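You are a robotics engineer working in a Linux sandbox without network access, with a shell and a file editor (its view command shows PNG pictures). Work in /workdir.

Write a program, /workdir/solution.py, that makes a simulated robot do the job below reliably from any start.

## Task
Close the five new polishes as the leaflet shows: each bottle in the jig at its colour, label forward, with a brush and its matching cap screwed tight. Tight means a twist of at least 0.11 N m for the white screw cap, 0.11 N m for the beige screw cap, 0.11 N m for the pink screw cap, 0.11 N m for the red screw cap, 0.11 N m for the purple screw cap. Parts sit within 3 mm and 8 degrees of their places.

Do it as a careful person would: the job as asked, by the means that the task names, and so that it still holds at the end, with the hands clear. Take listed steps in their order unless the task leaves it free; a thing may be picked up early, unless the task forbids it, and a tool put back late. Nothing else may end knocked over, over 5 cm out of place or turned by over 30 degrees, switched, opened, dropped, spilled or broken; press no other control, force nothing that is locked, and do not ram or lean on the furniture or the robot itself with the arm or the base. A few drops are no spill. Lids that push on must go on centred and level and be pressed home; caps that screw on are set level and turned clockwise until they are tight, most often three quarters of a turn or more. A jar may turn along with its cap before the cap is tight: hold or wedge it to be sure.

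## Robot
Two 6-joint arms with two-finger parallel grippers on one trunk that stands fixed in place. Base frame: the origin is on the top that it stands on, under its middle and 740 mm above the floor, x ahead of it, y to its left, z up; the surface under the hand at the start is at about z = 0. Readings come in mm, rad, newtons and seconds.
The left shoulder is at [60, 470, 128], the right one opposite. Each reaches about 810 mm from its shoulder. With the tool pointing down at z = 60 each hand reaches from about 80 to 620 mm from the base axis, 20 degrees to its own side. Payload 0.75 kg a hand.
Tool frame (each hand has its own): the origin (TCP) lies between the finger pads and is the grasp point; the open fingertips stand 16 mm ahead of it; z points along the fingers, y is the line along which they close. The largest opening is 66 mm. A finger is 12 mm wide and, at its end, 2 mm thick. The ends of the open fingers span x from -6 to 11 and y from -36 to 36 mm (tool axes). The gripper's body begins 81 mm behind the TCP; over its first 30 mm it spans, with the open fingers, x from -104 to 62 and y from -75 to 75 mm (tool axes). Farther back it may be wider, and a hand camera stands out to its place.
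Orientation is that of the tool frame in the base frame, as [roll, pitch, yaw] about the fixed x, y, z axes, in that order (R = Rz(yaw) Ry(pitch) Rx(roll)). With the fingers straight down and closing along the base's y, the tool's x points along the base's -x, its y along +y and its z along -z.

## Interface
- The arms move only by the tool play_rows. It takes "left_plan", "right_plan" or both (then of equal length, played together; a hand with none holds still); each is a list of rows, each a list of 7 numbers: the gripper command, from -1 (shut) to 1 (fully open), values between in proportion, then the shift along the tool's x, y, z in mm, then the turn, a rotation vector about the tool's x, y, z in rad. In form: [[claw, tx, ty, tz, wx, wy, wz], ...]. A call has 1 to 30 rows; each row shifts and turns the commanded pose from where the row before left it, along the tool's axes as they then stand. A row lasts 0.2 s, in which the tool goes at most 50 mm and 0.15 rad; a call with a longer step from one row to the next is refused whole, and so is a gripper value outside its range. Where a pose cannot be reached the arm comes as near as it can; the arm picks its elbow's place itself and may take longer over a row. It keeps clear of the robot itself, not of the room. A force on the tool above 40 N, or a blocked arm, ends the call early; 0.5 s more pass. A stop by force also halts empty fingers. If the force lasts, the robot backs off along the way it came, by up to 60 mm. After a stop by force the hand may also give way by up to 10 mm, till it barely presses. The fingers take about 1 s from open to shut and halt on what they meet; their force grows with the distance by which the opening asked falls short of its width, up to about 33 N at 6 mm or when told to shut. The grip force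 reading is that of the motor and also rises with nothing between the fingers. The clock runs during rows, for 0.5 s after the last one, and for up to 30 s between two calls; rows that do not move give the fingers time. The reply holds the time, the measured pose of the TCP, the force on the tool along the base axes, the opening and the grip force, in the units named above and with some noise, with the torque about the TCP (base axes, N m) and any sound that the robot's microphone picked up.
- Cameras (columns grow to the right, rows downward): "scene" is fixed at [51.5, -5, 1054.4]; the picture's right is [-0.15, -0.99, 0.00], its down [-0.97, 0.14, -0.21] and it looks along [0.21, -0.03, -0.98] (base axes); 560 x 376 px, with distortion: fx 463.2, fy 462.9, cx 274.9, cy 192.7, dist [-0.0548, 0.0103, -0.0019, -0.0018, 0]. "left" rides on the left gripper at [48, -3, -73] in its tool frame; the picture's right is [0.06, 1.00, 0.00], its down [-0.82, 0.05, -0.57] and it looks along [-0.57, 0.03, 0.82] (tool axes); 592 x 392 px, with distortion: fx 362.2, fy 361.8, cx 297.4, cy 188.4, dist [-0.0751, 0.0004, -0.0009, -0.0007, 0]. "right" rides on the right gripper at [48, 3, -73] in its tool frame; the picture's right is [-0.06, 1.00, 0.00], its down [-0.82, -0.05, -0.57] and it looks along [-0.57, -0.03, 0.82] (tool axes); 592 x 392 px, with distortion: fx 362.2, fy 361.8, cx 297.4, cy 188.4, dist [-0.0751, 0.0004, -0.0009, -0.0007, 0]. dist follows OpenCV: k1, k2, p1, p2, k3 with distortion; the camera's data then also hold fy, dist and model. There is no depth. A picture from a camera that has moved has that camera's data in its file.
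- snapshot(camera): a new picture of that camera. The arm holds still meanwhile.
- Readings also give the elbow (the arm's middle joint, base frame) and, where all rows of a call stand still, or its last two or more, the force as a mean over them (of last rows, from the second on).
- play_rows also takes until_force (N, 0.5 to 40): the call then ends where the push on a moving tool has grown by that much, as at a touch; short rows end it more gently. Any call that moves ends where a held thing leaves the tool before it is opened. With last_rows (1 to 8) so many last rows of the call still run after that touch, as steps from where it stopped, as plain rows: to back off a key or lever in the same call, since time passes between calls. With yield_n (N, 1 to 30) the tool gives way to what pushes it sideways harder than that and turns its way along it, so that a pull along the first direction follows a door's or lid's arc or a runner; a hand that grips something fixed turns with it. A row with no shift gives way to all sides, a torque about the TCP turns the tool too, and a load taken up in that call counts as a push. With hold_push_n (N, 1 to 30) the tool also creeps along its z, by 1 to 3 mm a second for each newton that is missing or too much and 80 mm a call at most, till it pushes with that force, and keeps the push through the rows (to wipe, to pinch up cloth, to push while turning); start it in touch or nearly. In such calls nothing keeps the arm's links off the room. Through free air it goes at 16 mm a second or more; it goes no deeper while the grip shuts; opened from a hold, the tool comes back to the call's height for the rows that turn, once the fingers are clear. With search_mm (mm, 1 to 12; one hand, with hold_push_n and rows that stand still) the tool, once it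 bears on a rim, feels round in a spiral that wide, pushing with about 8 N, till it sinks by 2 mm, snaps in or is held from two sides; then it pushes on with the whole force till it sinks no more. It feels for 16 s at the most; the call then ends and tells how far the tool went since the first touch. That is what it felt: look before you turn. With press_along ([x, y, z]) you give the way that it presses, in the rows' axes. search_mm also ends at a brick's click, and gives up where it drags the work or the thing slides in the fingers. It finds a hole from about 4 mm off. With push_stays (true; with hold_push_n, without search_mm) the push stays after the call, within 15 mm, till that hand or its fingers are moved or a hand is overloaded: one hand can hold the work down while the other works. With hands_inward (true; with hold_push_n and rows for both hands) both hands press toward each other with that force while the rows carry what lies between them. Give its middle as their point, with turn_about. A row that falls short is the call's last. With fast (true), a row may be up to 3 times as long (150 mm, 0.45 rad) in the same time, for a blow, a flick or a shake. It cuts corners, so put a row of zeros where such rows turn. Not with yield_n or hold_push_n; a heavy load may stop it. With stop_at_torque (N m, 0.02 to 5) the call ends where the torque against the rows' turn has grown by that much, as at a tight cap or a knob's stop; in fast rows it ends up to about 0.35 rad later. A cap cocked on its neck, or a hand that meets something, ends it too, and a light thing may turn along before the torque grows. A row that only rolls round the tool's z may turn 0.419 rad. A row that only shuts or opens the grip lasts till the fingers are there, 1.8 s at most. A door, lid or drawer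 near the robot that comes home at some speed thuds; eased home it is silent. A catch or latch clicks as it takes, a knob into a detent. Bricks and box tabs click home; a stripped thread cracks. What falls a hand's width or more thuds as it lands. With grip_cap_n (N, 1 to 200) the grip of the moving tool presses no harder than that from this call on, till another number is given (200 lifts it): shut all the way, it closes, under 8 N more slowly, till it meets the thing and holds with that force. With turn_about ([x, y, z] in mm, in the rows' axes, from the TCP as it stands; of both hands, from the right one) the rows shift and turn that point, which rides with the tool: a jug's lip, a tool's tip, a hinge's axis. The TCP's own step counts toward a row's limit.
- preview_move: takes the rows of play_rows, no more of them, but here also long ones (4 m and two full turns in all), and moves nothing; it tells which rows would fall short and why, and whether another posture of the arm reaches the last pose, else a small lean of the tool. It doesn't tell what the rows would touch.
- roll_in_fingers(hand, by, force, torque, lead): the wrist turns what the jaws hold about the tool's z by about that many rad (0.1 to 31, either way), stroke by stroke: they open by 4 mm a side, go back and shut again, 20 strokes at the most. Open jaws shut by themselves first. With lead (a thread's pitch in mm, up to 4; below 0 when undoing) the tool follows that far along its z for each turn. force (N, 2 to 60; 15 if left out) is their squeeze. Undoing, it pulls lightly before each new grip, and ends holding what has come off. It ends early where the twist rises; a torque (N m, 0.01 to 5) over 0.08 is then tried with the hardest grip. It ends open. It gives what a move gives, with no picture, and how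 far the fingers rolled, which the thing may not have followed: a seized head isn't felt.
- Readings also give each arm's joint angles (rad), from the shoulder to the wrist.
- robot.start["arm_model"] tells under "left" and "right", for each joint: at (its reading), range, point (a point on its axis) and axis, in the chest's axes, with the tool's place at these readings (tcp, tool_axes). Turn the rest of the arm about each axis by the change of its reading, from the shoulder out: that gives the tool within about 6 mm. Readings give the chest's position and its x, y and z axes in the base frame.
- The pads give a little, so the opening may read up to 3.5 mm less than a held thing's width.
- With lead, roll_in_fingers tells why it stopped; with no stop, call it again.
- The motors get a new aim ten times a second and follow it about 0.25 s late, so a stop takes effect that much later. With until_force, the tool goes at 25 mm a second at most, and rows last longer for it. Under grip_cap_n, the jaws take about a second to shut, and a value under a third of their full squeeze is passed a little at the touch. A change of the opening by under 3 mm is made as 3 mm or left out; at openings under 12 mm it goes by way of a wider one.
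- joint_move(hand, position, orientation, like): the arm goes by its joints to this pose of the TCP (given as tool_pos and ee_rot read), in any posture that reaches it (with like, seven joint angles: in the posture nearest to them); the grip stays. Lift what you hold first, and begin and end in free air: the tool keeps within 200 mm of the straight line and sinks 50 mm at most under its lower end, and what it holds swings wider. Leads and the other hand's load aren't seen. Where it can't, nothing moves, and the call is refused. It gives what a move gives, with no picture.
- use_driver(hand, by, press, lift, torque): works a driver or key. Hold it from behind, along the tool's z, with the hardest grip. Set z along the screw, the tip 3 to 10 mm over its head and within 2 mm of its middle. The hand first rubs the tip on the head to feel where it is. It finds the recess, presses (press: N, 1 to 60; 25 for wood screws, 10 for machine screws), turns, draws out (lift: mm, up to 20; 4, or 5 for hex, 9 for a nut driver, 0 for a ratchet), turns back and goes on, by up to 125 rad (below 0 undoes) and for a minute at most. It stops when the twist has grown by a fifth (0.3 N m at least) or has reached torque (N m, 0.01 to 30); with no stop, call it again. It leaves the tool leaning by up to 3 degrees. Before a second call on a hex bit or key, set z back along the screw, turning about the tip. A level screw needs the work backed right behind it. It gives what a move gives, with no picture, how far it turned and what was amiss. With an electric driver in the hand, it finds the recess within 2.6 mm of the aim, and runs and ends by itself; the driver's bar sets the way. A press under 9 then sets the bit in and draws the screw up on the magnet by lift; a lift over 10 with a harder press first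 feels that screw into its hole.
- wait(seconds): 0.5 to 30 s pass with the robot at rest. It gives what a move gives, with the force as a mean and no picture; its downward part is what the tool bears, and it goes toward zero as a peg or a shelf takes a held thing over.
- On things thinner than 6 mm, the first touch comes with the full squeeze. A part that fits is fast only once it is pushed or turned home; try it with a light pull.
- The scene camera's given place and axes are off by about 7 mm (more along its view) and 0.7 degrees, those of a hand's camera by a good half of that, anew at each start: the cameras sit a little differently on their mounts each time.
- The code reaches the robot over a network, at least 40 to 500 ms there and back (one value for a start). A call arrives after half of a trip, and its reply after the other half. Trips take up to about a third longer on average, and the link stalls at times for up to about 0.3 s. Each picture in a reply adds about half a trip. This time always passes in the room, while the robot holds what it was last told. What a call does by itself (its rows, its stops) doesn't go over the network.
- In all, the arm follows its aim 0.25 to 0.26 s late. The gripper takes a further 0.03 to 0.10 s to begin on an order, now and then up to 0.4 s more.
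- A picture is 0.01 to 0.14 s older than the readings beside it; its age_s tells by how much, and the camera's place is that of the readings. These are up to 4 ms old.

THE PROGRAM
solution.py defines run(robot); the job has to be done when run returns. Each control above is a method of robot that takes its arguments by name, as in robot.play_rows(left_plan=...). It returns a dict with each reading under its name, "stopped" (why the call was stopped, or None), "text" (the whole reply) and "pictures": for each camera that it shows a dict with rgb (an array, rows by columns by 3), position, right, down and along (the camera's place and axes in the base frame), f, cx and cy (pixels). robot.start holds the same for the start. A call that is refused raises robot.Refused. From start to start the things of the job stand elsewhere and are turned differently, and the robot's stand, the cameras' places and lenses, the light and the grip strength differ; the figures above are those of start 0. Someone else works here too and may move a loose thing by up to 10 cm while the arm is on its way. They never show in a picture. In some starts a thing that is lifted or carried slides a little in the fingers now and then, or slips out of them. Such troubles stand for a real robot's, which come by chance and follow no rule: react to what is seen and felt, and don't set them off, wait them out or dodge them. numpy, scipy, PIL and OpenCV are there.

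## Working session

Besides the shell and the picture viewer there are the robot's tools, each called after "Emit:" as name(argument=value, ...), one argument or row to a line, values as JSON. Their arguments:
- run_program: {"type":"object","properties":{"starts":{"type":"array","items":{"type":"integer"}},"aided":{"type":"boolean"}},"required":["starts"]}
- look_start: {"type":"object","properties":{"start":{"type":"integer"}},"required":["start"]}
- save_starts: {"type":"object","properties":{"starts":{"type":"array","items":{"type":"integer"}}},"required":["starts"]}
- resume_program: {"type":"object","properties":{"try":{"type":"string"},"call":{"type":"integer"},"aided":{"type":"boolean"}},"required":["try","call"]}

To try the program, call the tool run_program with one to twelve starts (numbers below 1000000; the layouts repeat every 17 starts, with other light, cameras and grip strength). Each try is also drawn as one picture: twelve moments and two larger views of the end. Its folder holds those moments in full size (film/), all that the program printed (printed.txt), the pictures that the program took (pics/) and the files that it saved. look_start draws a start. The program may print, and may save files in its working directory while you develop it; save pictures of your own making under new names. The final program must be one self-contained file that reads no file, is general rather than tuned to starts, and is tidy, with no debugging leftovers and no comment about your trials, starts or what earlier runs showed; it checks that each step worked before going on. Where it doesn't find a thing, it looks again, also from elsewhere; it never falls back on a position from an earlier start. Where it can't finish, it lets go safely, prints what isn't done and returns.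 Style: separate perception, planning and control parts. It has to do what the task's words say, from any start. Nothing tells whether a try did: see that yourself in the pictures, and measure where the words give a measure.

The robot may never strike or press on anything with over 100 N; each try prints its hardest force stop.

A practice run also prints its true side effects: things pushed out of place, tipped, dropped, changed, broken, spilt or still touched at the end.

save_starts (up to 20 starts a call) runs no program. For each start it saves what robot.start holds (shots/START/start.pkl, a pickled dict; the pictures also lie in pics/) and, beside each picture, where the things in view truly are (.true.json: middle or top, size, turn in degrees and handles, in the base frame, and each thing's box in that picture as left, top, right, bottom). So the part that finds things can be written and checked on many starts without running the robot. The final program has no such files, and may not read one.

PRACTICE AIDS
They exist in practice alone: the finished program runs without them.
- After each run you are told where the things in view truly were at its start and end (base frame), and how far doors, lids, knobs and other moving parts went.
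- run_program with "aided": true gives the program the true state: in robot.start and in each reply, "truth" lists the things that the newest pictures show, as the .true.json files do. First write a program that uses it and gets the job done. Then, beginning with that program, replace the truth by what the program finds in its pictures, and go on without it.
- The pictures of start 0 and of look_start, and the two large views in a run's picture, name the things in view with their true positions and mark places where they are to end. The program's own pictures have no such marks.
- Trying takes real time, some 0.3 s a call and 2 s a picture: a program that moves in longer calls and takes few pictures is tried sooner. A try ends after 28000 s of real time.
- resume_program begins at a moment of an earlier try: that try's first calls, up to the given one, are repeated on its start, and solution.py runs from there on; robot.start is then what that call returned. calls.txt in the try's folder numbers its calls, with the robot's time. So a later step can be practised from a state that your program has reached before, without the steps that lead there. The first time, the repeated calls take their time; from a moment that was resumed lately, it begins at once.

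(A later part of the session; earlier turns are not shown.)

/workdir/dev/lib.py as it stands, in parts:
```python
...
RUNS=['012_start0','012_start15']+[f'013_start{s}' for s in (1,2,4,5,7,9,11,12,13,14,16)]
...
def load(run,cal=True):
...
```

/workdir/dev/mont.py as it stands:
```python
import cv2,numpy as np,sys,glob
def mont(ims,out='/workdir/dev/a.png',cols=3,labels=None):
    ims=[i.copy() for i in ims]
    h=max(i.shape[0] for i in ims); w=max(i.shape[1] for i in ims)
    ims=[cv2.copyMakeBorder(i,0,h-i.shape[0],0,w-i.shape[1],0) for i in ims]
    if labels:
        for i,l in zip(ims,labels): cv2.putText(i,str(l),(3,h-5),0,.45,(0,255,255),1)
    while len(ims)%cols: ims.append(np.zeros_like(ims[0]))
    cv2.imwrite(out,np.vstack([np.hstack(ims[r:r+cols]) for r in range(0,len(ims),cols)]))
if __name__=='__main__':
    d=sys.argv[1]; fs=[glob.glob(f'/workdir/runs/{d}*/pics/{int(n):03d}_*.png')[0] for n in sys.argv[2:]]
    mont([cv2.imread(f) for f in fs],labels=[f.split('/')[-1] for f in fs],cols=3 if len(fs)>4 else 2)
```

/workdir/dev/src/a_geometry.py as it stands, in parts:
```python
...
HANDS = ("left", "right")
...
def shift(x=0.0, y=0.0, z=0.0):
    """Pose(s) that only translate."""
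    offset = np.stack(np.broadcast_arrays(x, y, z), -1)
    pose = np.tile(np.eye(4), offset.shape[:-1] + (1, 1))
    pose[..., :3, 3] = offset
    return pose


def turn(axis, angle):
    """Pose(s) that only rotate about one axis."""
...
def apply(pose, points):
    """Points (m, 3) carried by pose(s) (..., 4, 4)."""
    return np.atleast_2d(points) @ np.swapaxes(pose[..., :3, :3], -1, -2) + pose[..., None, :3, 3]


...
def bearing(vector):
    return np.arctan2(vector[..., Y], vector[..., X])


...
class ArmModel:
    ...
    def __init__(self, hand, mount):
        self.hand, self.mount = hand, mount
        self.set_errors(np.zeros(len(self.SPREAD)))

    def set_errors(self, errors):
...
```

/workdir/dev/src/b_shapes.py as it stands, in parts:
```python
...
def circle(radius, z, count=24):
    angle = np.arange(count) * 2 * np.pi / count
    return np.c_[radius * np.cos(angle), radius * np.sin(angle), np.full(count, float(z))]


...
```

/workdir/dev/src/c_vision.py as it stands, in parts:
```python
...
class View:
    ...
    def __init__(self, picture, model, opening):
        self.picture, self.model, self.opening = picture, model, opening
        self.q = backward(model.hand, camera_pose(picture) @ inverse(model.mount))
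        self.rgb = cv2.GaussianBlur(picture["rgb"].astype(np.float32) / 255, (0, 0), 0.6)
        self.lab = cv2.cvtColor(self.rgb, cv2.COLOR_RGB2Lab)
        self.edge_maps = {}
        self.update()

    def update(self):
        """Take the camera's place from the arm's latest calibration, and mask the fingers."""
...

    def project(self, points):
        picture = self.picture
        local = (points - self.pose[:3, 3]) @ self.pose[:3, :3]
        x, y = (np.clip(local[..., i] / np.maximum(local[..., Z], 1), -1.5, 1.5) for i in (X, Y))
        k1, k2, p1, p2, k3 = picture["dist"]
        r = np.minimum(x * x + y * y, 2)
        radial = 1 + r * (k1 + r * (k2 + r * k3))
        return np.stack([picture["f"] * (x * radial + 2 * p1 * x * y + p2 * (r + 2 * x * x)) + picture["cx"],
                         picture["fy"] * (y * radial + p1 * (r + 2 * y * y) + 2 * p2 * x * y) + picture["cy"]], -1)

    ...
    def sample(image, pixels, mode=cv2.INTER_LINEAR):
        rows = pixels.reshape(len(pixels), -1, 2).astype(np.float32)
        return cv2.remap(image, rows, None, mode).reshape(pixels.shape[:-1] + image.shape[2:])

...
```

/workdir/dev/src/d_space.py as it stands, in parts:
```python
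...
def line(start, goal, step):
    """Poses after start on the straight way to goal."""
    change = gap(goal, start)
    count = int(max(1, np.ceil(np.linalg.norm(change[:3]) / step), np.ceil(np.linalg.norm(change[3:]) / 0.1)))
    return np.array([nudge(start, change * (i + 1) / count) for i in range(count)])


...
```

View /workdir/dev/b.png

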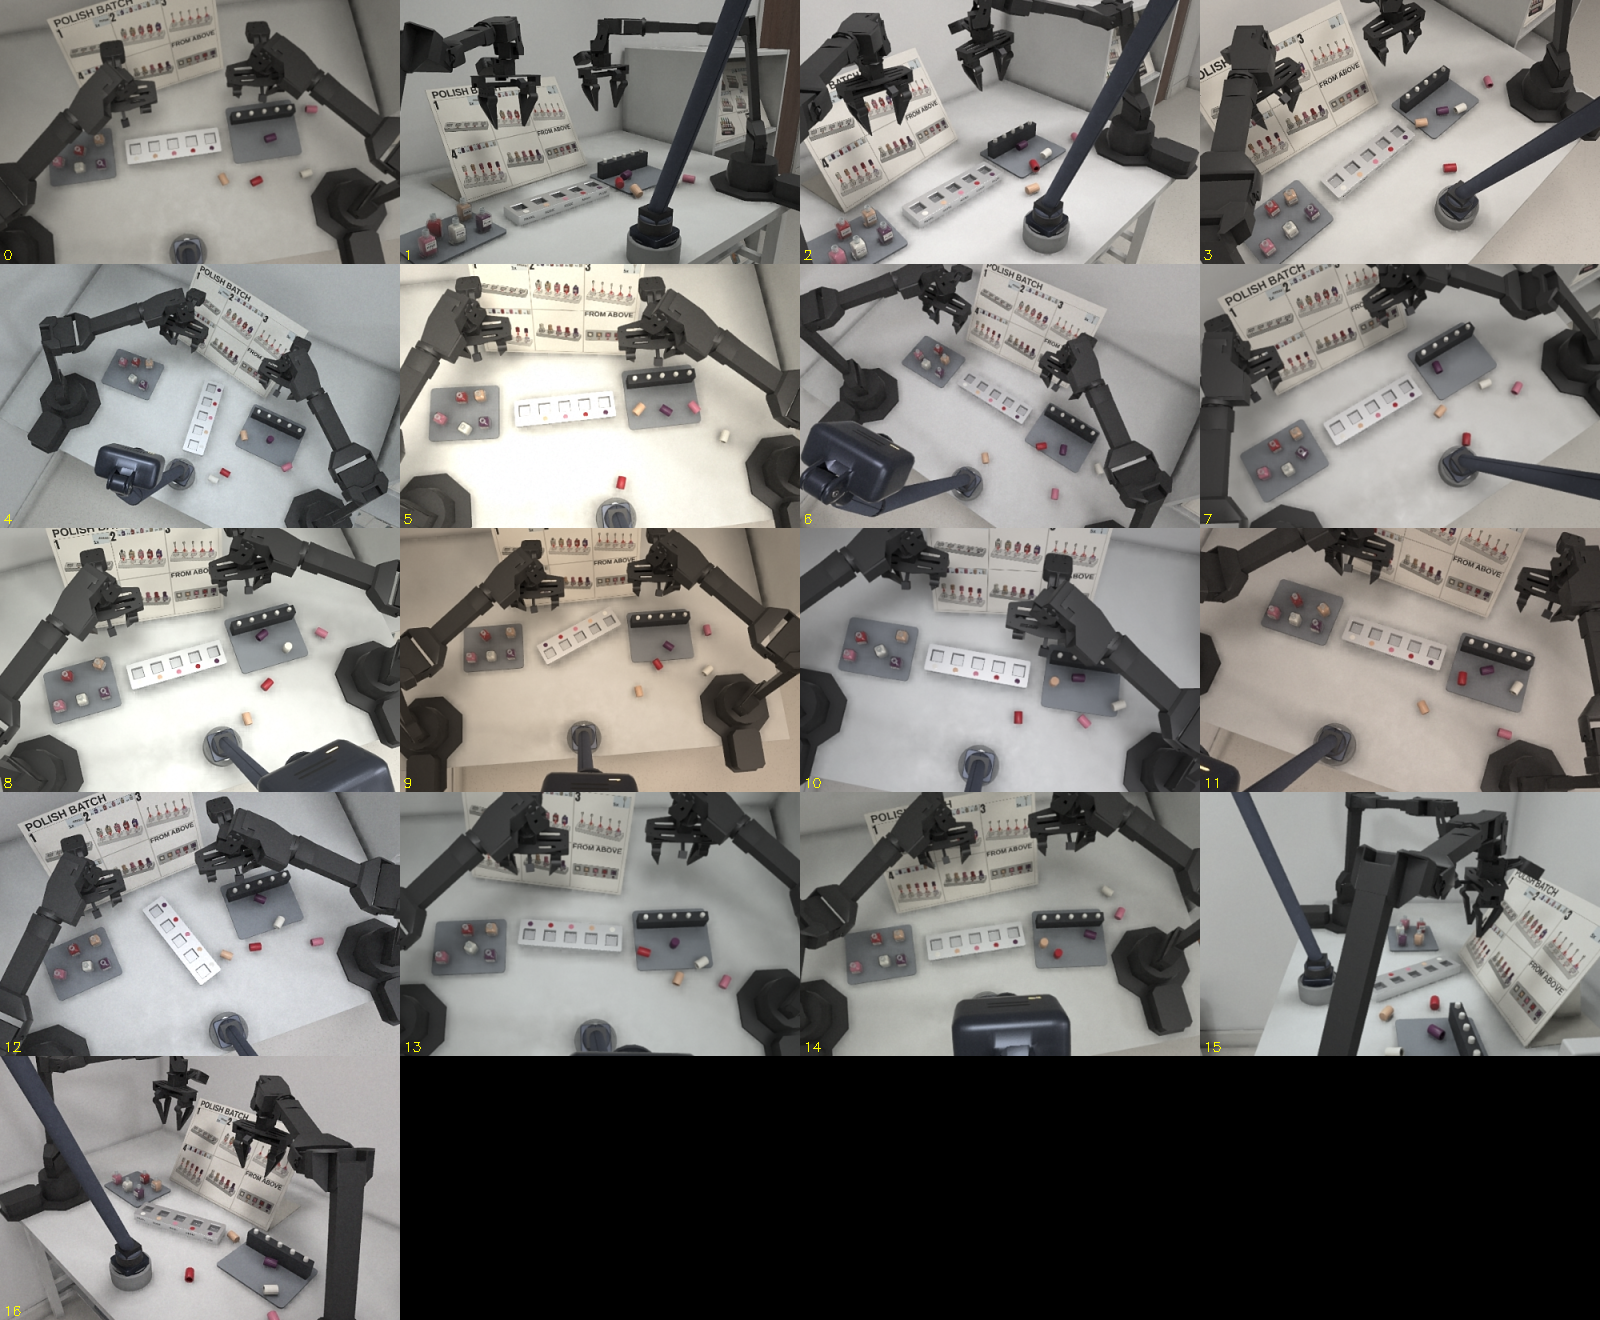

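```bash
cd /workdir/dev; cat t17.py; cat t14.py; cat > t25.py <<'E'
from lib import *
# per-camera white stability
for run in RUNS[:8]:
    M,V,T=load(run)
    for h in HANDS:
        W=[]
        for v in V:
            if v.model.hand!=h: continue
            lg=np.log(v.rgb+.02); ok=(v.free>0)&(v.rgb.max(2)<.97)&(v.lab[...,0]>.75*np.percentile(v.lab[...,0],85))
            m=np.median(np.stack([lg[...,0]-lg[...,1],lg[...,2]-lg[...,1],lg[...,1]],-1)[ok],0); W.append(np.r_[m,(v.rgb.max(2)>.97).mean()])
        W=np.array(W); print(run,h,(np.median(W[:6],0)).round(3).tolist(),(np.median(W,0)).round(3).tolist(),W.std(0).round(3).tolist())
E
python t25.py
```

```text
from lib import *
NAMES=['white','beige','pink','red','purple']; rows=[]
def chroma(rgb): l=np.log(rgb+.02); return np.stack([l[...,0]-l[...,1],l[...,2]-l[...,1]],-1)
for run in RUNS:
    M,V,T=load(run); TJ=tpose(T['capping jig']); W={h:[] for h in HANDS}
    for v in V:
        px=v.rgb[::4,::4][v.free[::4,::4]>0]; px=px[px.max(1)<.97]; px=px[px[:,1]>np.percentile(px[:,1],40)]; v.c=np.median(chroma(px),0); v.g=np.median(px[:,1]); W[v.model.hand].append(np.r_[v.c,v.g])
    print(run[4:].ljust(8),*[f'{np.median(W[h],0)*100} {np.std(W[h],0)*100}' for h in HANDS])
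    for v in V:
        w=np.median(W[v.model.hand],0)[:2]
        def add(kind,k,P):
            if v.shows(P).all() and v.scale(P[0])>.8:
                c=v.sample(v.rgb,v.project(P)); rows.append((kind,k,*(np.median(chroma(c),0)-w),np.log(np.median(c[:,1])/v.g),RUNS.index(run)))
        for k in range(5): add(0,k,apply(TJ,np.vstack([circle(4.5,0,10),circle(2,0,4)])+DOTS[k]))
        for t in v.truth:
            for k,n in enumerate(NAMES):
                if n in t['name']:
                    disc=circle(6,0,12)@v.pose[:3,:3].T
                    add(1 if 'cap' in t['name'] else 2,k,np.array(t['centre'])+disc-([0,0,8] if 'bottle' in t['name'] else 0))
R=np.array(rows); pickle.dump(R,open('col.pkl','wb')); ims=[]
C=[(0,160,160),(0,128,255),(255,0,255),(0,0,255),(128,0,0)]
for kind in range(3):
    im=np.full((420,620,3),255,np.uint8)
    for a in np.arange(0,2,.25): cv2.line(im,(int(40+a*300),0),(int(40+a*300),420),(220,)*3)
    for b in np.arange(-.5,1,.25): cv2.line(im,(0,int(280-b*300)),(620,int(280-b*300)),(220,)*3 if b else (0,0,0))
    for _,k,a,b,l,_r in R[R[:,0]==kind]: cv2.circle(im,(int(40+a*300),int(280-b*300)),1,C[int(k)],-1)
    ims.append(im)
    for k in range(5): S=R[(R[:,0]==kind)&(R[:,1]==k)][:,2:5]; print(kind,NAMES[k],len(S),*np.percentile(S,[5,50,95],axis=0))
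mont(ims)
from lib import *
for run in RUNS:
    M,V,T=load(run,False); TJ=tpose(T['capping jig']); t0=time.time(); S=[]; line=''
    def add(v,f): S.append((v,inverse(v.pose)@f.pose,f.information))
    F=[(v,find_jig(v)) for v in V if v.tag=='survey']; F=sorted([(v,f) for v,f in F if f],key=lambda x:-x[1].quality*x[1].shown)
    v,f=F[0]; add(v,f); J,_=calibrate(S,f.pose); line+=f'{v.model.hand} q{f.quality:.2f} s{f.shown:.2f} '
    for v in [v for v in V if v.tag=='cal']+[w for w,f in F[1:]]:
        v.update(); f=find_jig(v,J,26)
        line+='+' if f else '.'
        if f: add(v,f); J,mis=calibrate(S,J)
    for v in V: v.update()
    E=np.array([gap(v.pose@l,J) for v,l,_ in S])*[1,1,1,57.3,57.3,57.3]
    print(run[4:].ljust(8),line.ljust(45),f'{time.time()-t0:.1f}s','J',gap(J,TJ)[[0,1,5]]*[1,1,57.3],'rms',np.sqrt(np.median(E**2,0))*1.48,'mis',np.sort(mis)[[len(mis)//2,-2,-1]])
    G=TJ@inverse(J)
    for m in M.values():
        e=m.errors.copy(); S0=shift(*SHOULDER[m.hand]); e[6:12]=gap(G@m.base@S0,S0); m.set_errors(e)
    pickle.dump({h:M[h].errors for h in HANDS},open(f'cal/{run}.pkl','wb'))
012_start0 left [-0.004, -0.019, -0.381, 0.0] [-0.004, -0.019, -0.319, 0.0] [0.002, 0.002, 0.089, 0.017]
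012_start0 right [0.001, -0.02, -0.296, 0.0] [0.0, -0.02, -0.315, 0.0] [0.002, 0.002, 0.061, 0.003]
012_start15 left [0.026, -0.035, -0.32, 0.0] [0.026, -0.034, -0.289, 0.0] [0.002, 0.003, 0.049, 0.012]
012_start15 right [0.012, -0.039, -0.261, 0.0] [0.009, -0.037, -0.247, 0.0] [0.002, 0.003, 0.059, 0.009]
013_start1 left [-0.013, -0.021, -0.337, 0.0] [-0.013, -0.021, -0.326, 0.0] [0.002, 0.002, 0.065, 0.014]
013_start1 right [0.011, -0.037, -0.302, 0.0] [0.011, -0.037, -0.288, 0.0] [0.001, 0.002, 0.052, 0.003]
013_start2 left [-0.031, 0.011, -0.41, 0.0] [-0.031, 0.012, -0.31, 0.0] [0.001, 0.002, 0.099, 0.002]
013_start2 right [-0.019, 0.0, -0.256, 0.0] [-0.02, 0.002, -0.243, 0.0] [0.001, 0.002, 0.085, 0.017]
013_start4 left [0.029, -0.031, -0.277, 0.001] [0.029, -0.031, -0.284, 0.001] [0.001, 0.002, 0.062, 0.016]
013_start4 right [0.082, -0.077, -0.372, 0.0] [0.082, -0.074, -0.343, 0.0] [0.001, 0.002, 0.069, 0.015]
013_start5 left [0.055, -0.076, -0.198, 0.028] [0.055, -0.074, -0.234, 0.004] [0.004, 0.006, 0.063, 0.041]
013_start5 right [0.057, -0.084, -0.153, 0.261] [0.055, -0.083, -0.154, 0.261] [0.002, 0.003, 0.029, 0.104]
013_start7 left [-0.013, -0.014, -0.272, 0.001] [-0.013, -0.012, -0.228, 0.0] [0.002, 0.003, 0.085, 0.029]
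013_start7 right [0.072, -0.053, -0.324, 0.0] [0.073, -0.048, -0.242, 0.0] [0.001, 0.003, 0.061, 0.015]
013_start9 left [0.012, -0.055, -0.329, 0.0] [0.012, -0.054, -0.296, 0.0] [0.003, 0.003, 0.045, 0.011]
013_start9 right [0.029, -0.08, -0.251, 0.0] [0.029, -0.081, -0.301, 0.0] [0.003, 0.004, 0.072, 0.0]
```

```bash
cd /workdir/dev; python - <<'E'
import re
p='src/c_vision.py'; s=open(p).read()
s=s.replace('''        self.edge_maps = {}
        self.update()
''','''        self.edge_maps = {}
        self.update()
        self.tint = self.measure_tint()
''')
s=s.replace('''    def project(self, points):''','''    def measure_tint(self):
        """Each pixel's red and blue against its green, and its brightness: logarithms, zero for the bare table."""
        red, green, blue = np.moveaxis(np.log(cv2.GaussianBlur(self.rgb, (0, 0), 1.2) + 0.02), -1, 0)
        tint = np.stack([red - green, blue - green, green], -1)
        bright = (self.free > 0) & (self.rgb.max(2) < 0.97) & (green > np.percentile(green, 85) - 0.35)
        if bright.sum() > 1000:
            self.model.table_tints.append(np.median(tint[bright], 0))
        return tint - np.median(self.model.table_tints or [np.zeros(3)], 0).astype(np.float32)

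    def project(self, points):''')
open(p,'w').write(s)
p='src/a_geometry.py'; s=open(p).read()
s=s.replace('''        self.hand, self.mount = hand, mount
''','''        self.hand, self.mount = hand, mount
        self.table_tints = []    # the colour that this arm's camera gives to the table, picture by picture
''')
open(p,'w').write(s)
E
cat > t26.py <<'E'
from lib import *
NAMES=['white','beige','pink','red','purple']
def classify(t):
    a,b,l=np.moveaxis(t,-1,0); c=np.hypot(a,b); h=np.degrees(np.arctan2(b,a))
    L=np.full(a.shape,-1)
    L[(c>.022)&(c<.11)&(h>-95)&(h<-35)&(l>-.8)]=0
    L[(c>=.11)&(h>-65)&(h<-15)&(l>-1.3)]=1
    red=(c>.15)&(h>-10)&(h<29)
    L[red]=np.where((c>.75)|(l+c*.0<-1.0),3,2)[red]
    L[(c>.12)&(h>=29)&(h<65)]=4
    return L
C=np.array([(0,255,255),(0,128,255),(255,128,255),(0,0,255),(160,0,80),(70,70,70)],np.uint8)
ims=[]
for run,ids in (('013_start5',(0,9,22)),('013_start12',(1,7,24)),('013_start14',(5,6,11)),('013_start9',(0,10,11))):
    M,V,T=load(run)
    for i in ids:
        v=V[i]; im=C[classify(v.tint)]*v.free[...,None]; ims.append(np.hstack([cv2.resize(x,None,fx=.5,fy=.5,interpolation=cv2.INTER_AREA) for x in (v.picture['rgb'][...,::-1],im)]))
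mont(ims)
E
python t26.py; python t17.py | tail -15
```

```text
0 white 218 [-0.01 -0.05 -0.29] [ 0.01 -0.03  0.09] [ 0.03 -0.01  0.19]
0 beige 297 [ 0.14 -0.18 -0.52] [ 0.19 -0.16 -0.16] [ 0.21 -0.12 -0.01]
0 pink 288 [ 0.37  0.11 -0.88] [ 0.46  0.15 -0.46] [ 0.49  0.16 -0.3 ]
0 red 267 [ 0.61  0.06 -1.74] [ 1.02  0.13 -1.33] [ 1.25  0.21 -0.92]
0 purple 213 [ 0.22  0.18 -1.53] [ 0.42  0.35 -1.23] [ 0.52  0.44 -0.79]
1 white 63 [-0.03 -0.05 -0.53] [ 0.02 -0.04 -0.03] [0.03 0.04 0.15]
1 beige 114 [ 0.14 -0.17 -0.72] [ 0.19 -0.16 -0.23] [ 0.2  -0.14  0.07]
1 pink 52 [ 0.23  0.07 -0.85] [ 0.46  0.15 -0.57] [ 0.48  0.15 -0.14]
1 red 105 [ 0.74  0.06 -1.81] [ 0.95  0.1  -1.43] [ 1.1   0.15 -0.86]
1 purple 107 [-0.03  0.05 -1.87] [ 0.39  0.33 -1.35] [ 0.45  0.38 -0.74]
2 white 156 [ 0.   -0.05 -0.56] [ 0.01 -0.04 -0.3 ] [ 0.03  0.02 -0.02]
2 beige 165 [ 0.04 -0.16 -0.77] [ 0.17 -0.14 -0.46] [ 0.19 -0.03 -0.2 ]
2 pink 79 [ 0.12  0.04 -0.95] [ 0.39  0.11 -0.7 ] [ 0.43  0.14 -0.3 ]
2 red 131 [ 0.12 -0.01 -1.51] [ 0.64  0.04 -1.25] [ 0.8   0.07 -0.46]
2 purple 173 [ 0.05  0.06 -1.34] [ 0.18  0.14 -1.2 ] [ 0.27  0.23 -0.56]
```

View /workdir/dev/a.png

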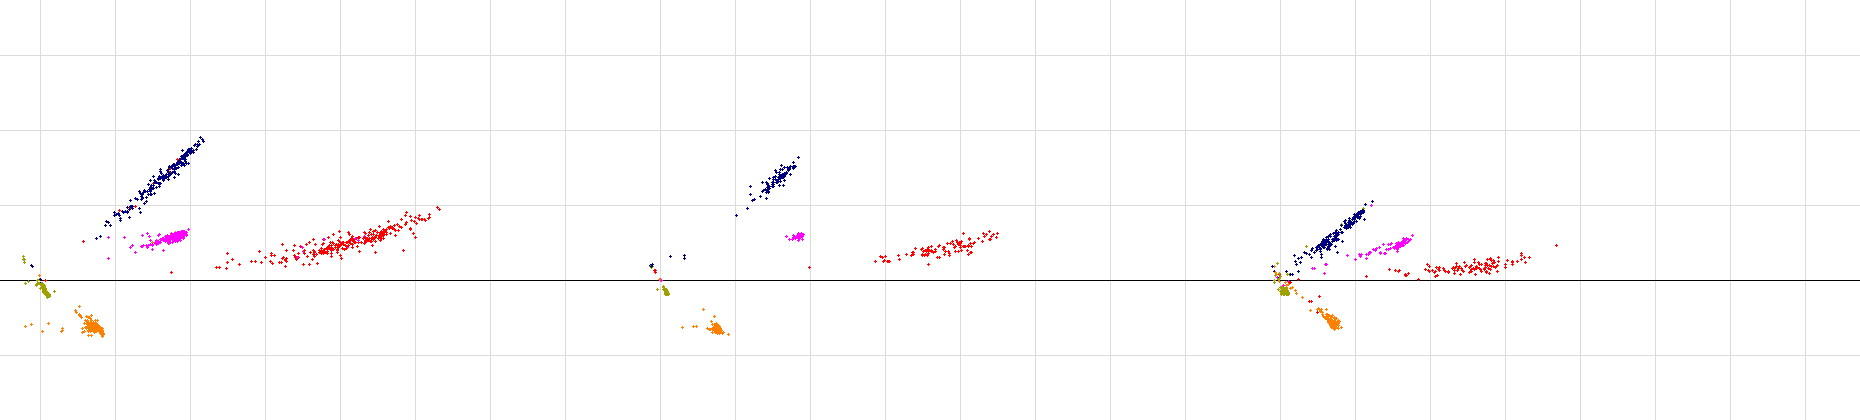

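```bash
cd /workdir/dev; sed -i 's/L\[red\]=.*/L[red]=np.where((h<12)|(c>.62),3,2)[red]/' t26.py; python t26.py
```

```text
(no output)
```

View /workdir/dev/a.png

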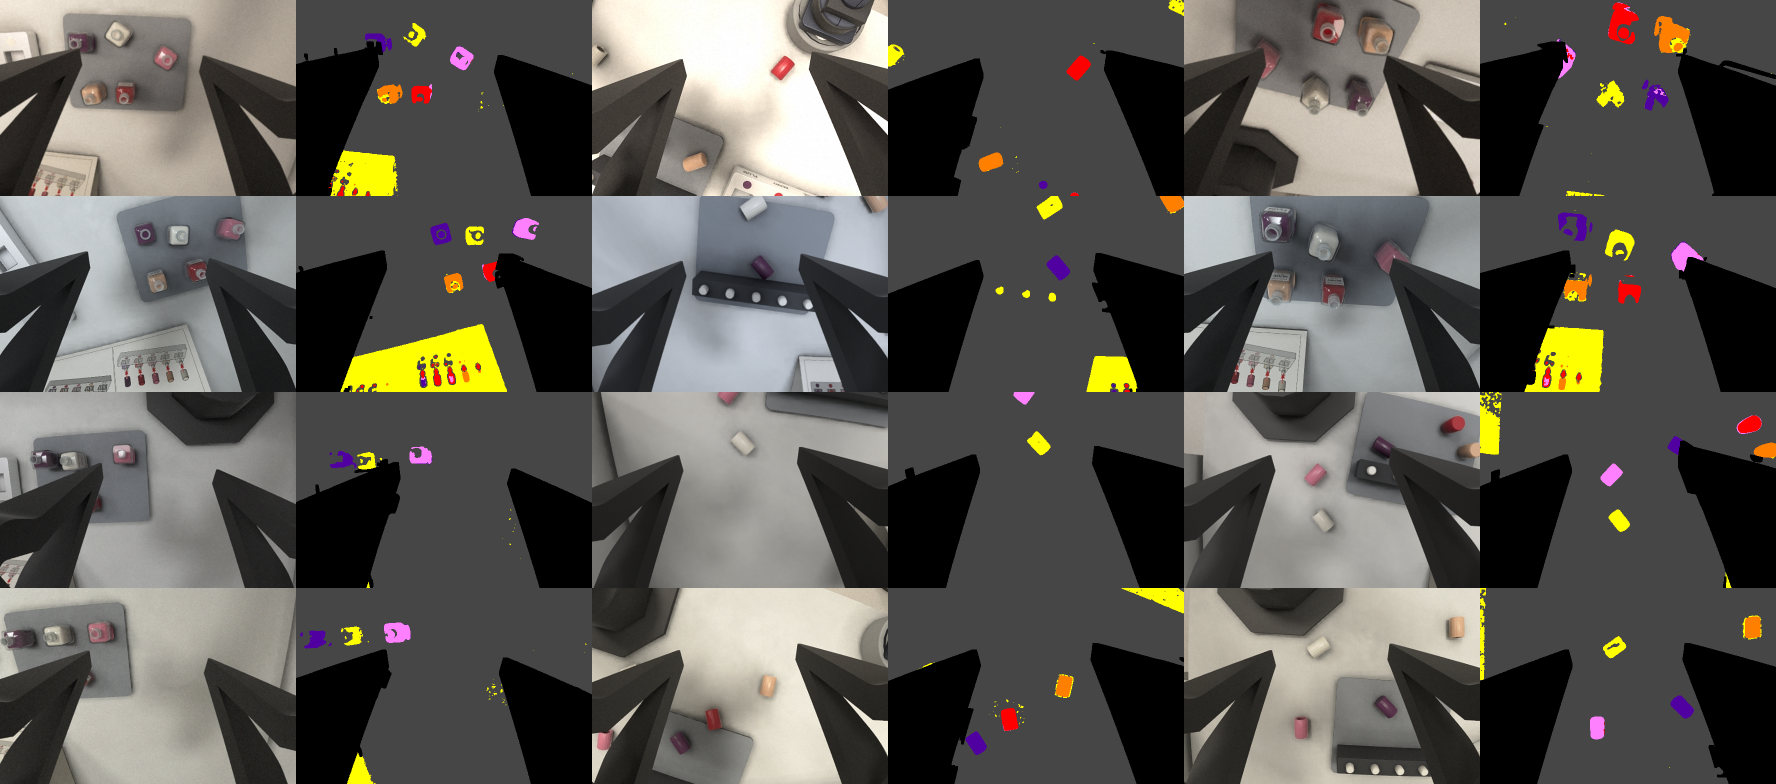

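```bash
cd /workdir/dev; head -c 600 ../runs/012_start15/out.txt; cat > t27.py <<'E'
from lib import *
ims=[]
for run in ('013_start5','013_start12'):
    M,V,T=load(run)
    B=np.array([t['centre'] for k,t in T.items() if 'brush' in k]); c=B.mean(0); d=B[np.argmax(B[:,1])]-B[np.argmin(B[:,1])]
    R=shift(*c[:2])@turn(Z,bearing(d))
    U,W=np.meshgrid(np.arange(-130,130,.5),np.arange(170,-50,-.5))
    P=apply(R,np.c_[U.ravel(),W.ravel(),0*U.ravel()+8]); acc=[]
    for v in V:
        if v.model.hand=='right':
            im=v.sample(v.picture['rgb'][...,::-1].astype(np.float32),v.project(P).reshape(*U.shape,2)); ok=v.sample(v.free,v.project(P).reshape(*U.shape,2),cv2.INTER_NEAREST)>0; im[~ok]=np.nan; acc.append(im)
    im=np.nan_to_num(np.nanmedian(acc,0)).astype(np.uint8)
    for x in range(-120,121,20): cv2.line(im,((x+130)*2,0),((x+130)*2,8),(0,0,255))
    for y in range(-40,161,20): cv2.line(im,(0,(170-y)*2),(8,(170-y)*2),(0,0,255))
    ims.append(im)
    v=V[9] if run=='013_start5' else V[3]; im=v.picture['rgb'][...,::-1].copy()
    for r,z in ((45,0),(45,40),(20,100),(20,150)):
        for u in v.project(circle(r,z,60)): cv2.circle(im,tuple(np.round(u).astype(int)),1,(0,255,0),-1)
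    ims.append(im)
mont(ims,cols=2)
E
python t27.py 2>/dev/null
```

```text
[30] []
[59] no view left near [224.0, 318.0, 34.0]
[59] no view left near [224.0, 256.0, 34.0]
[59] no view left near [276.0, 257.0, 34.0]
[82] no view right near [165.0, -235.0, 16.0]
[82] no view right near [157.0, -100.0, 11.0]
[82] no view right near [90.0, -338.0, 11.0]
[82] no view right near [271.0, -65.0, 11.0]
[86] cpu 0.6569429280000001
```

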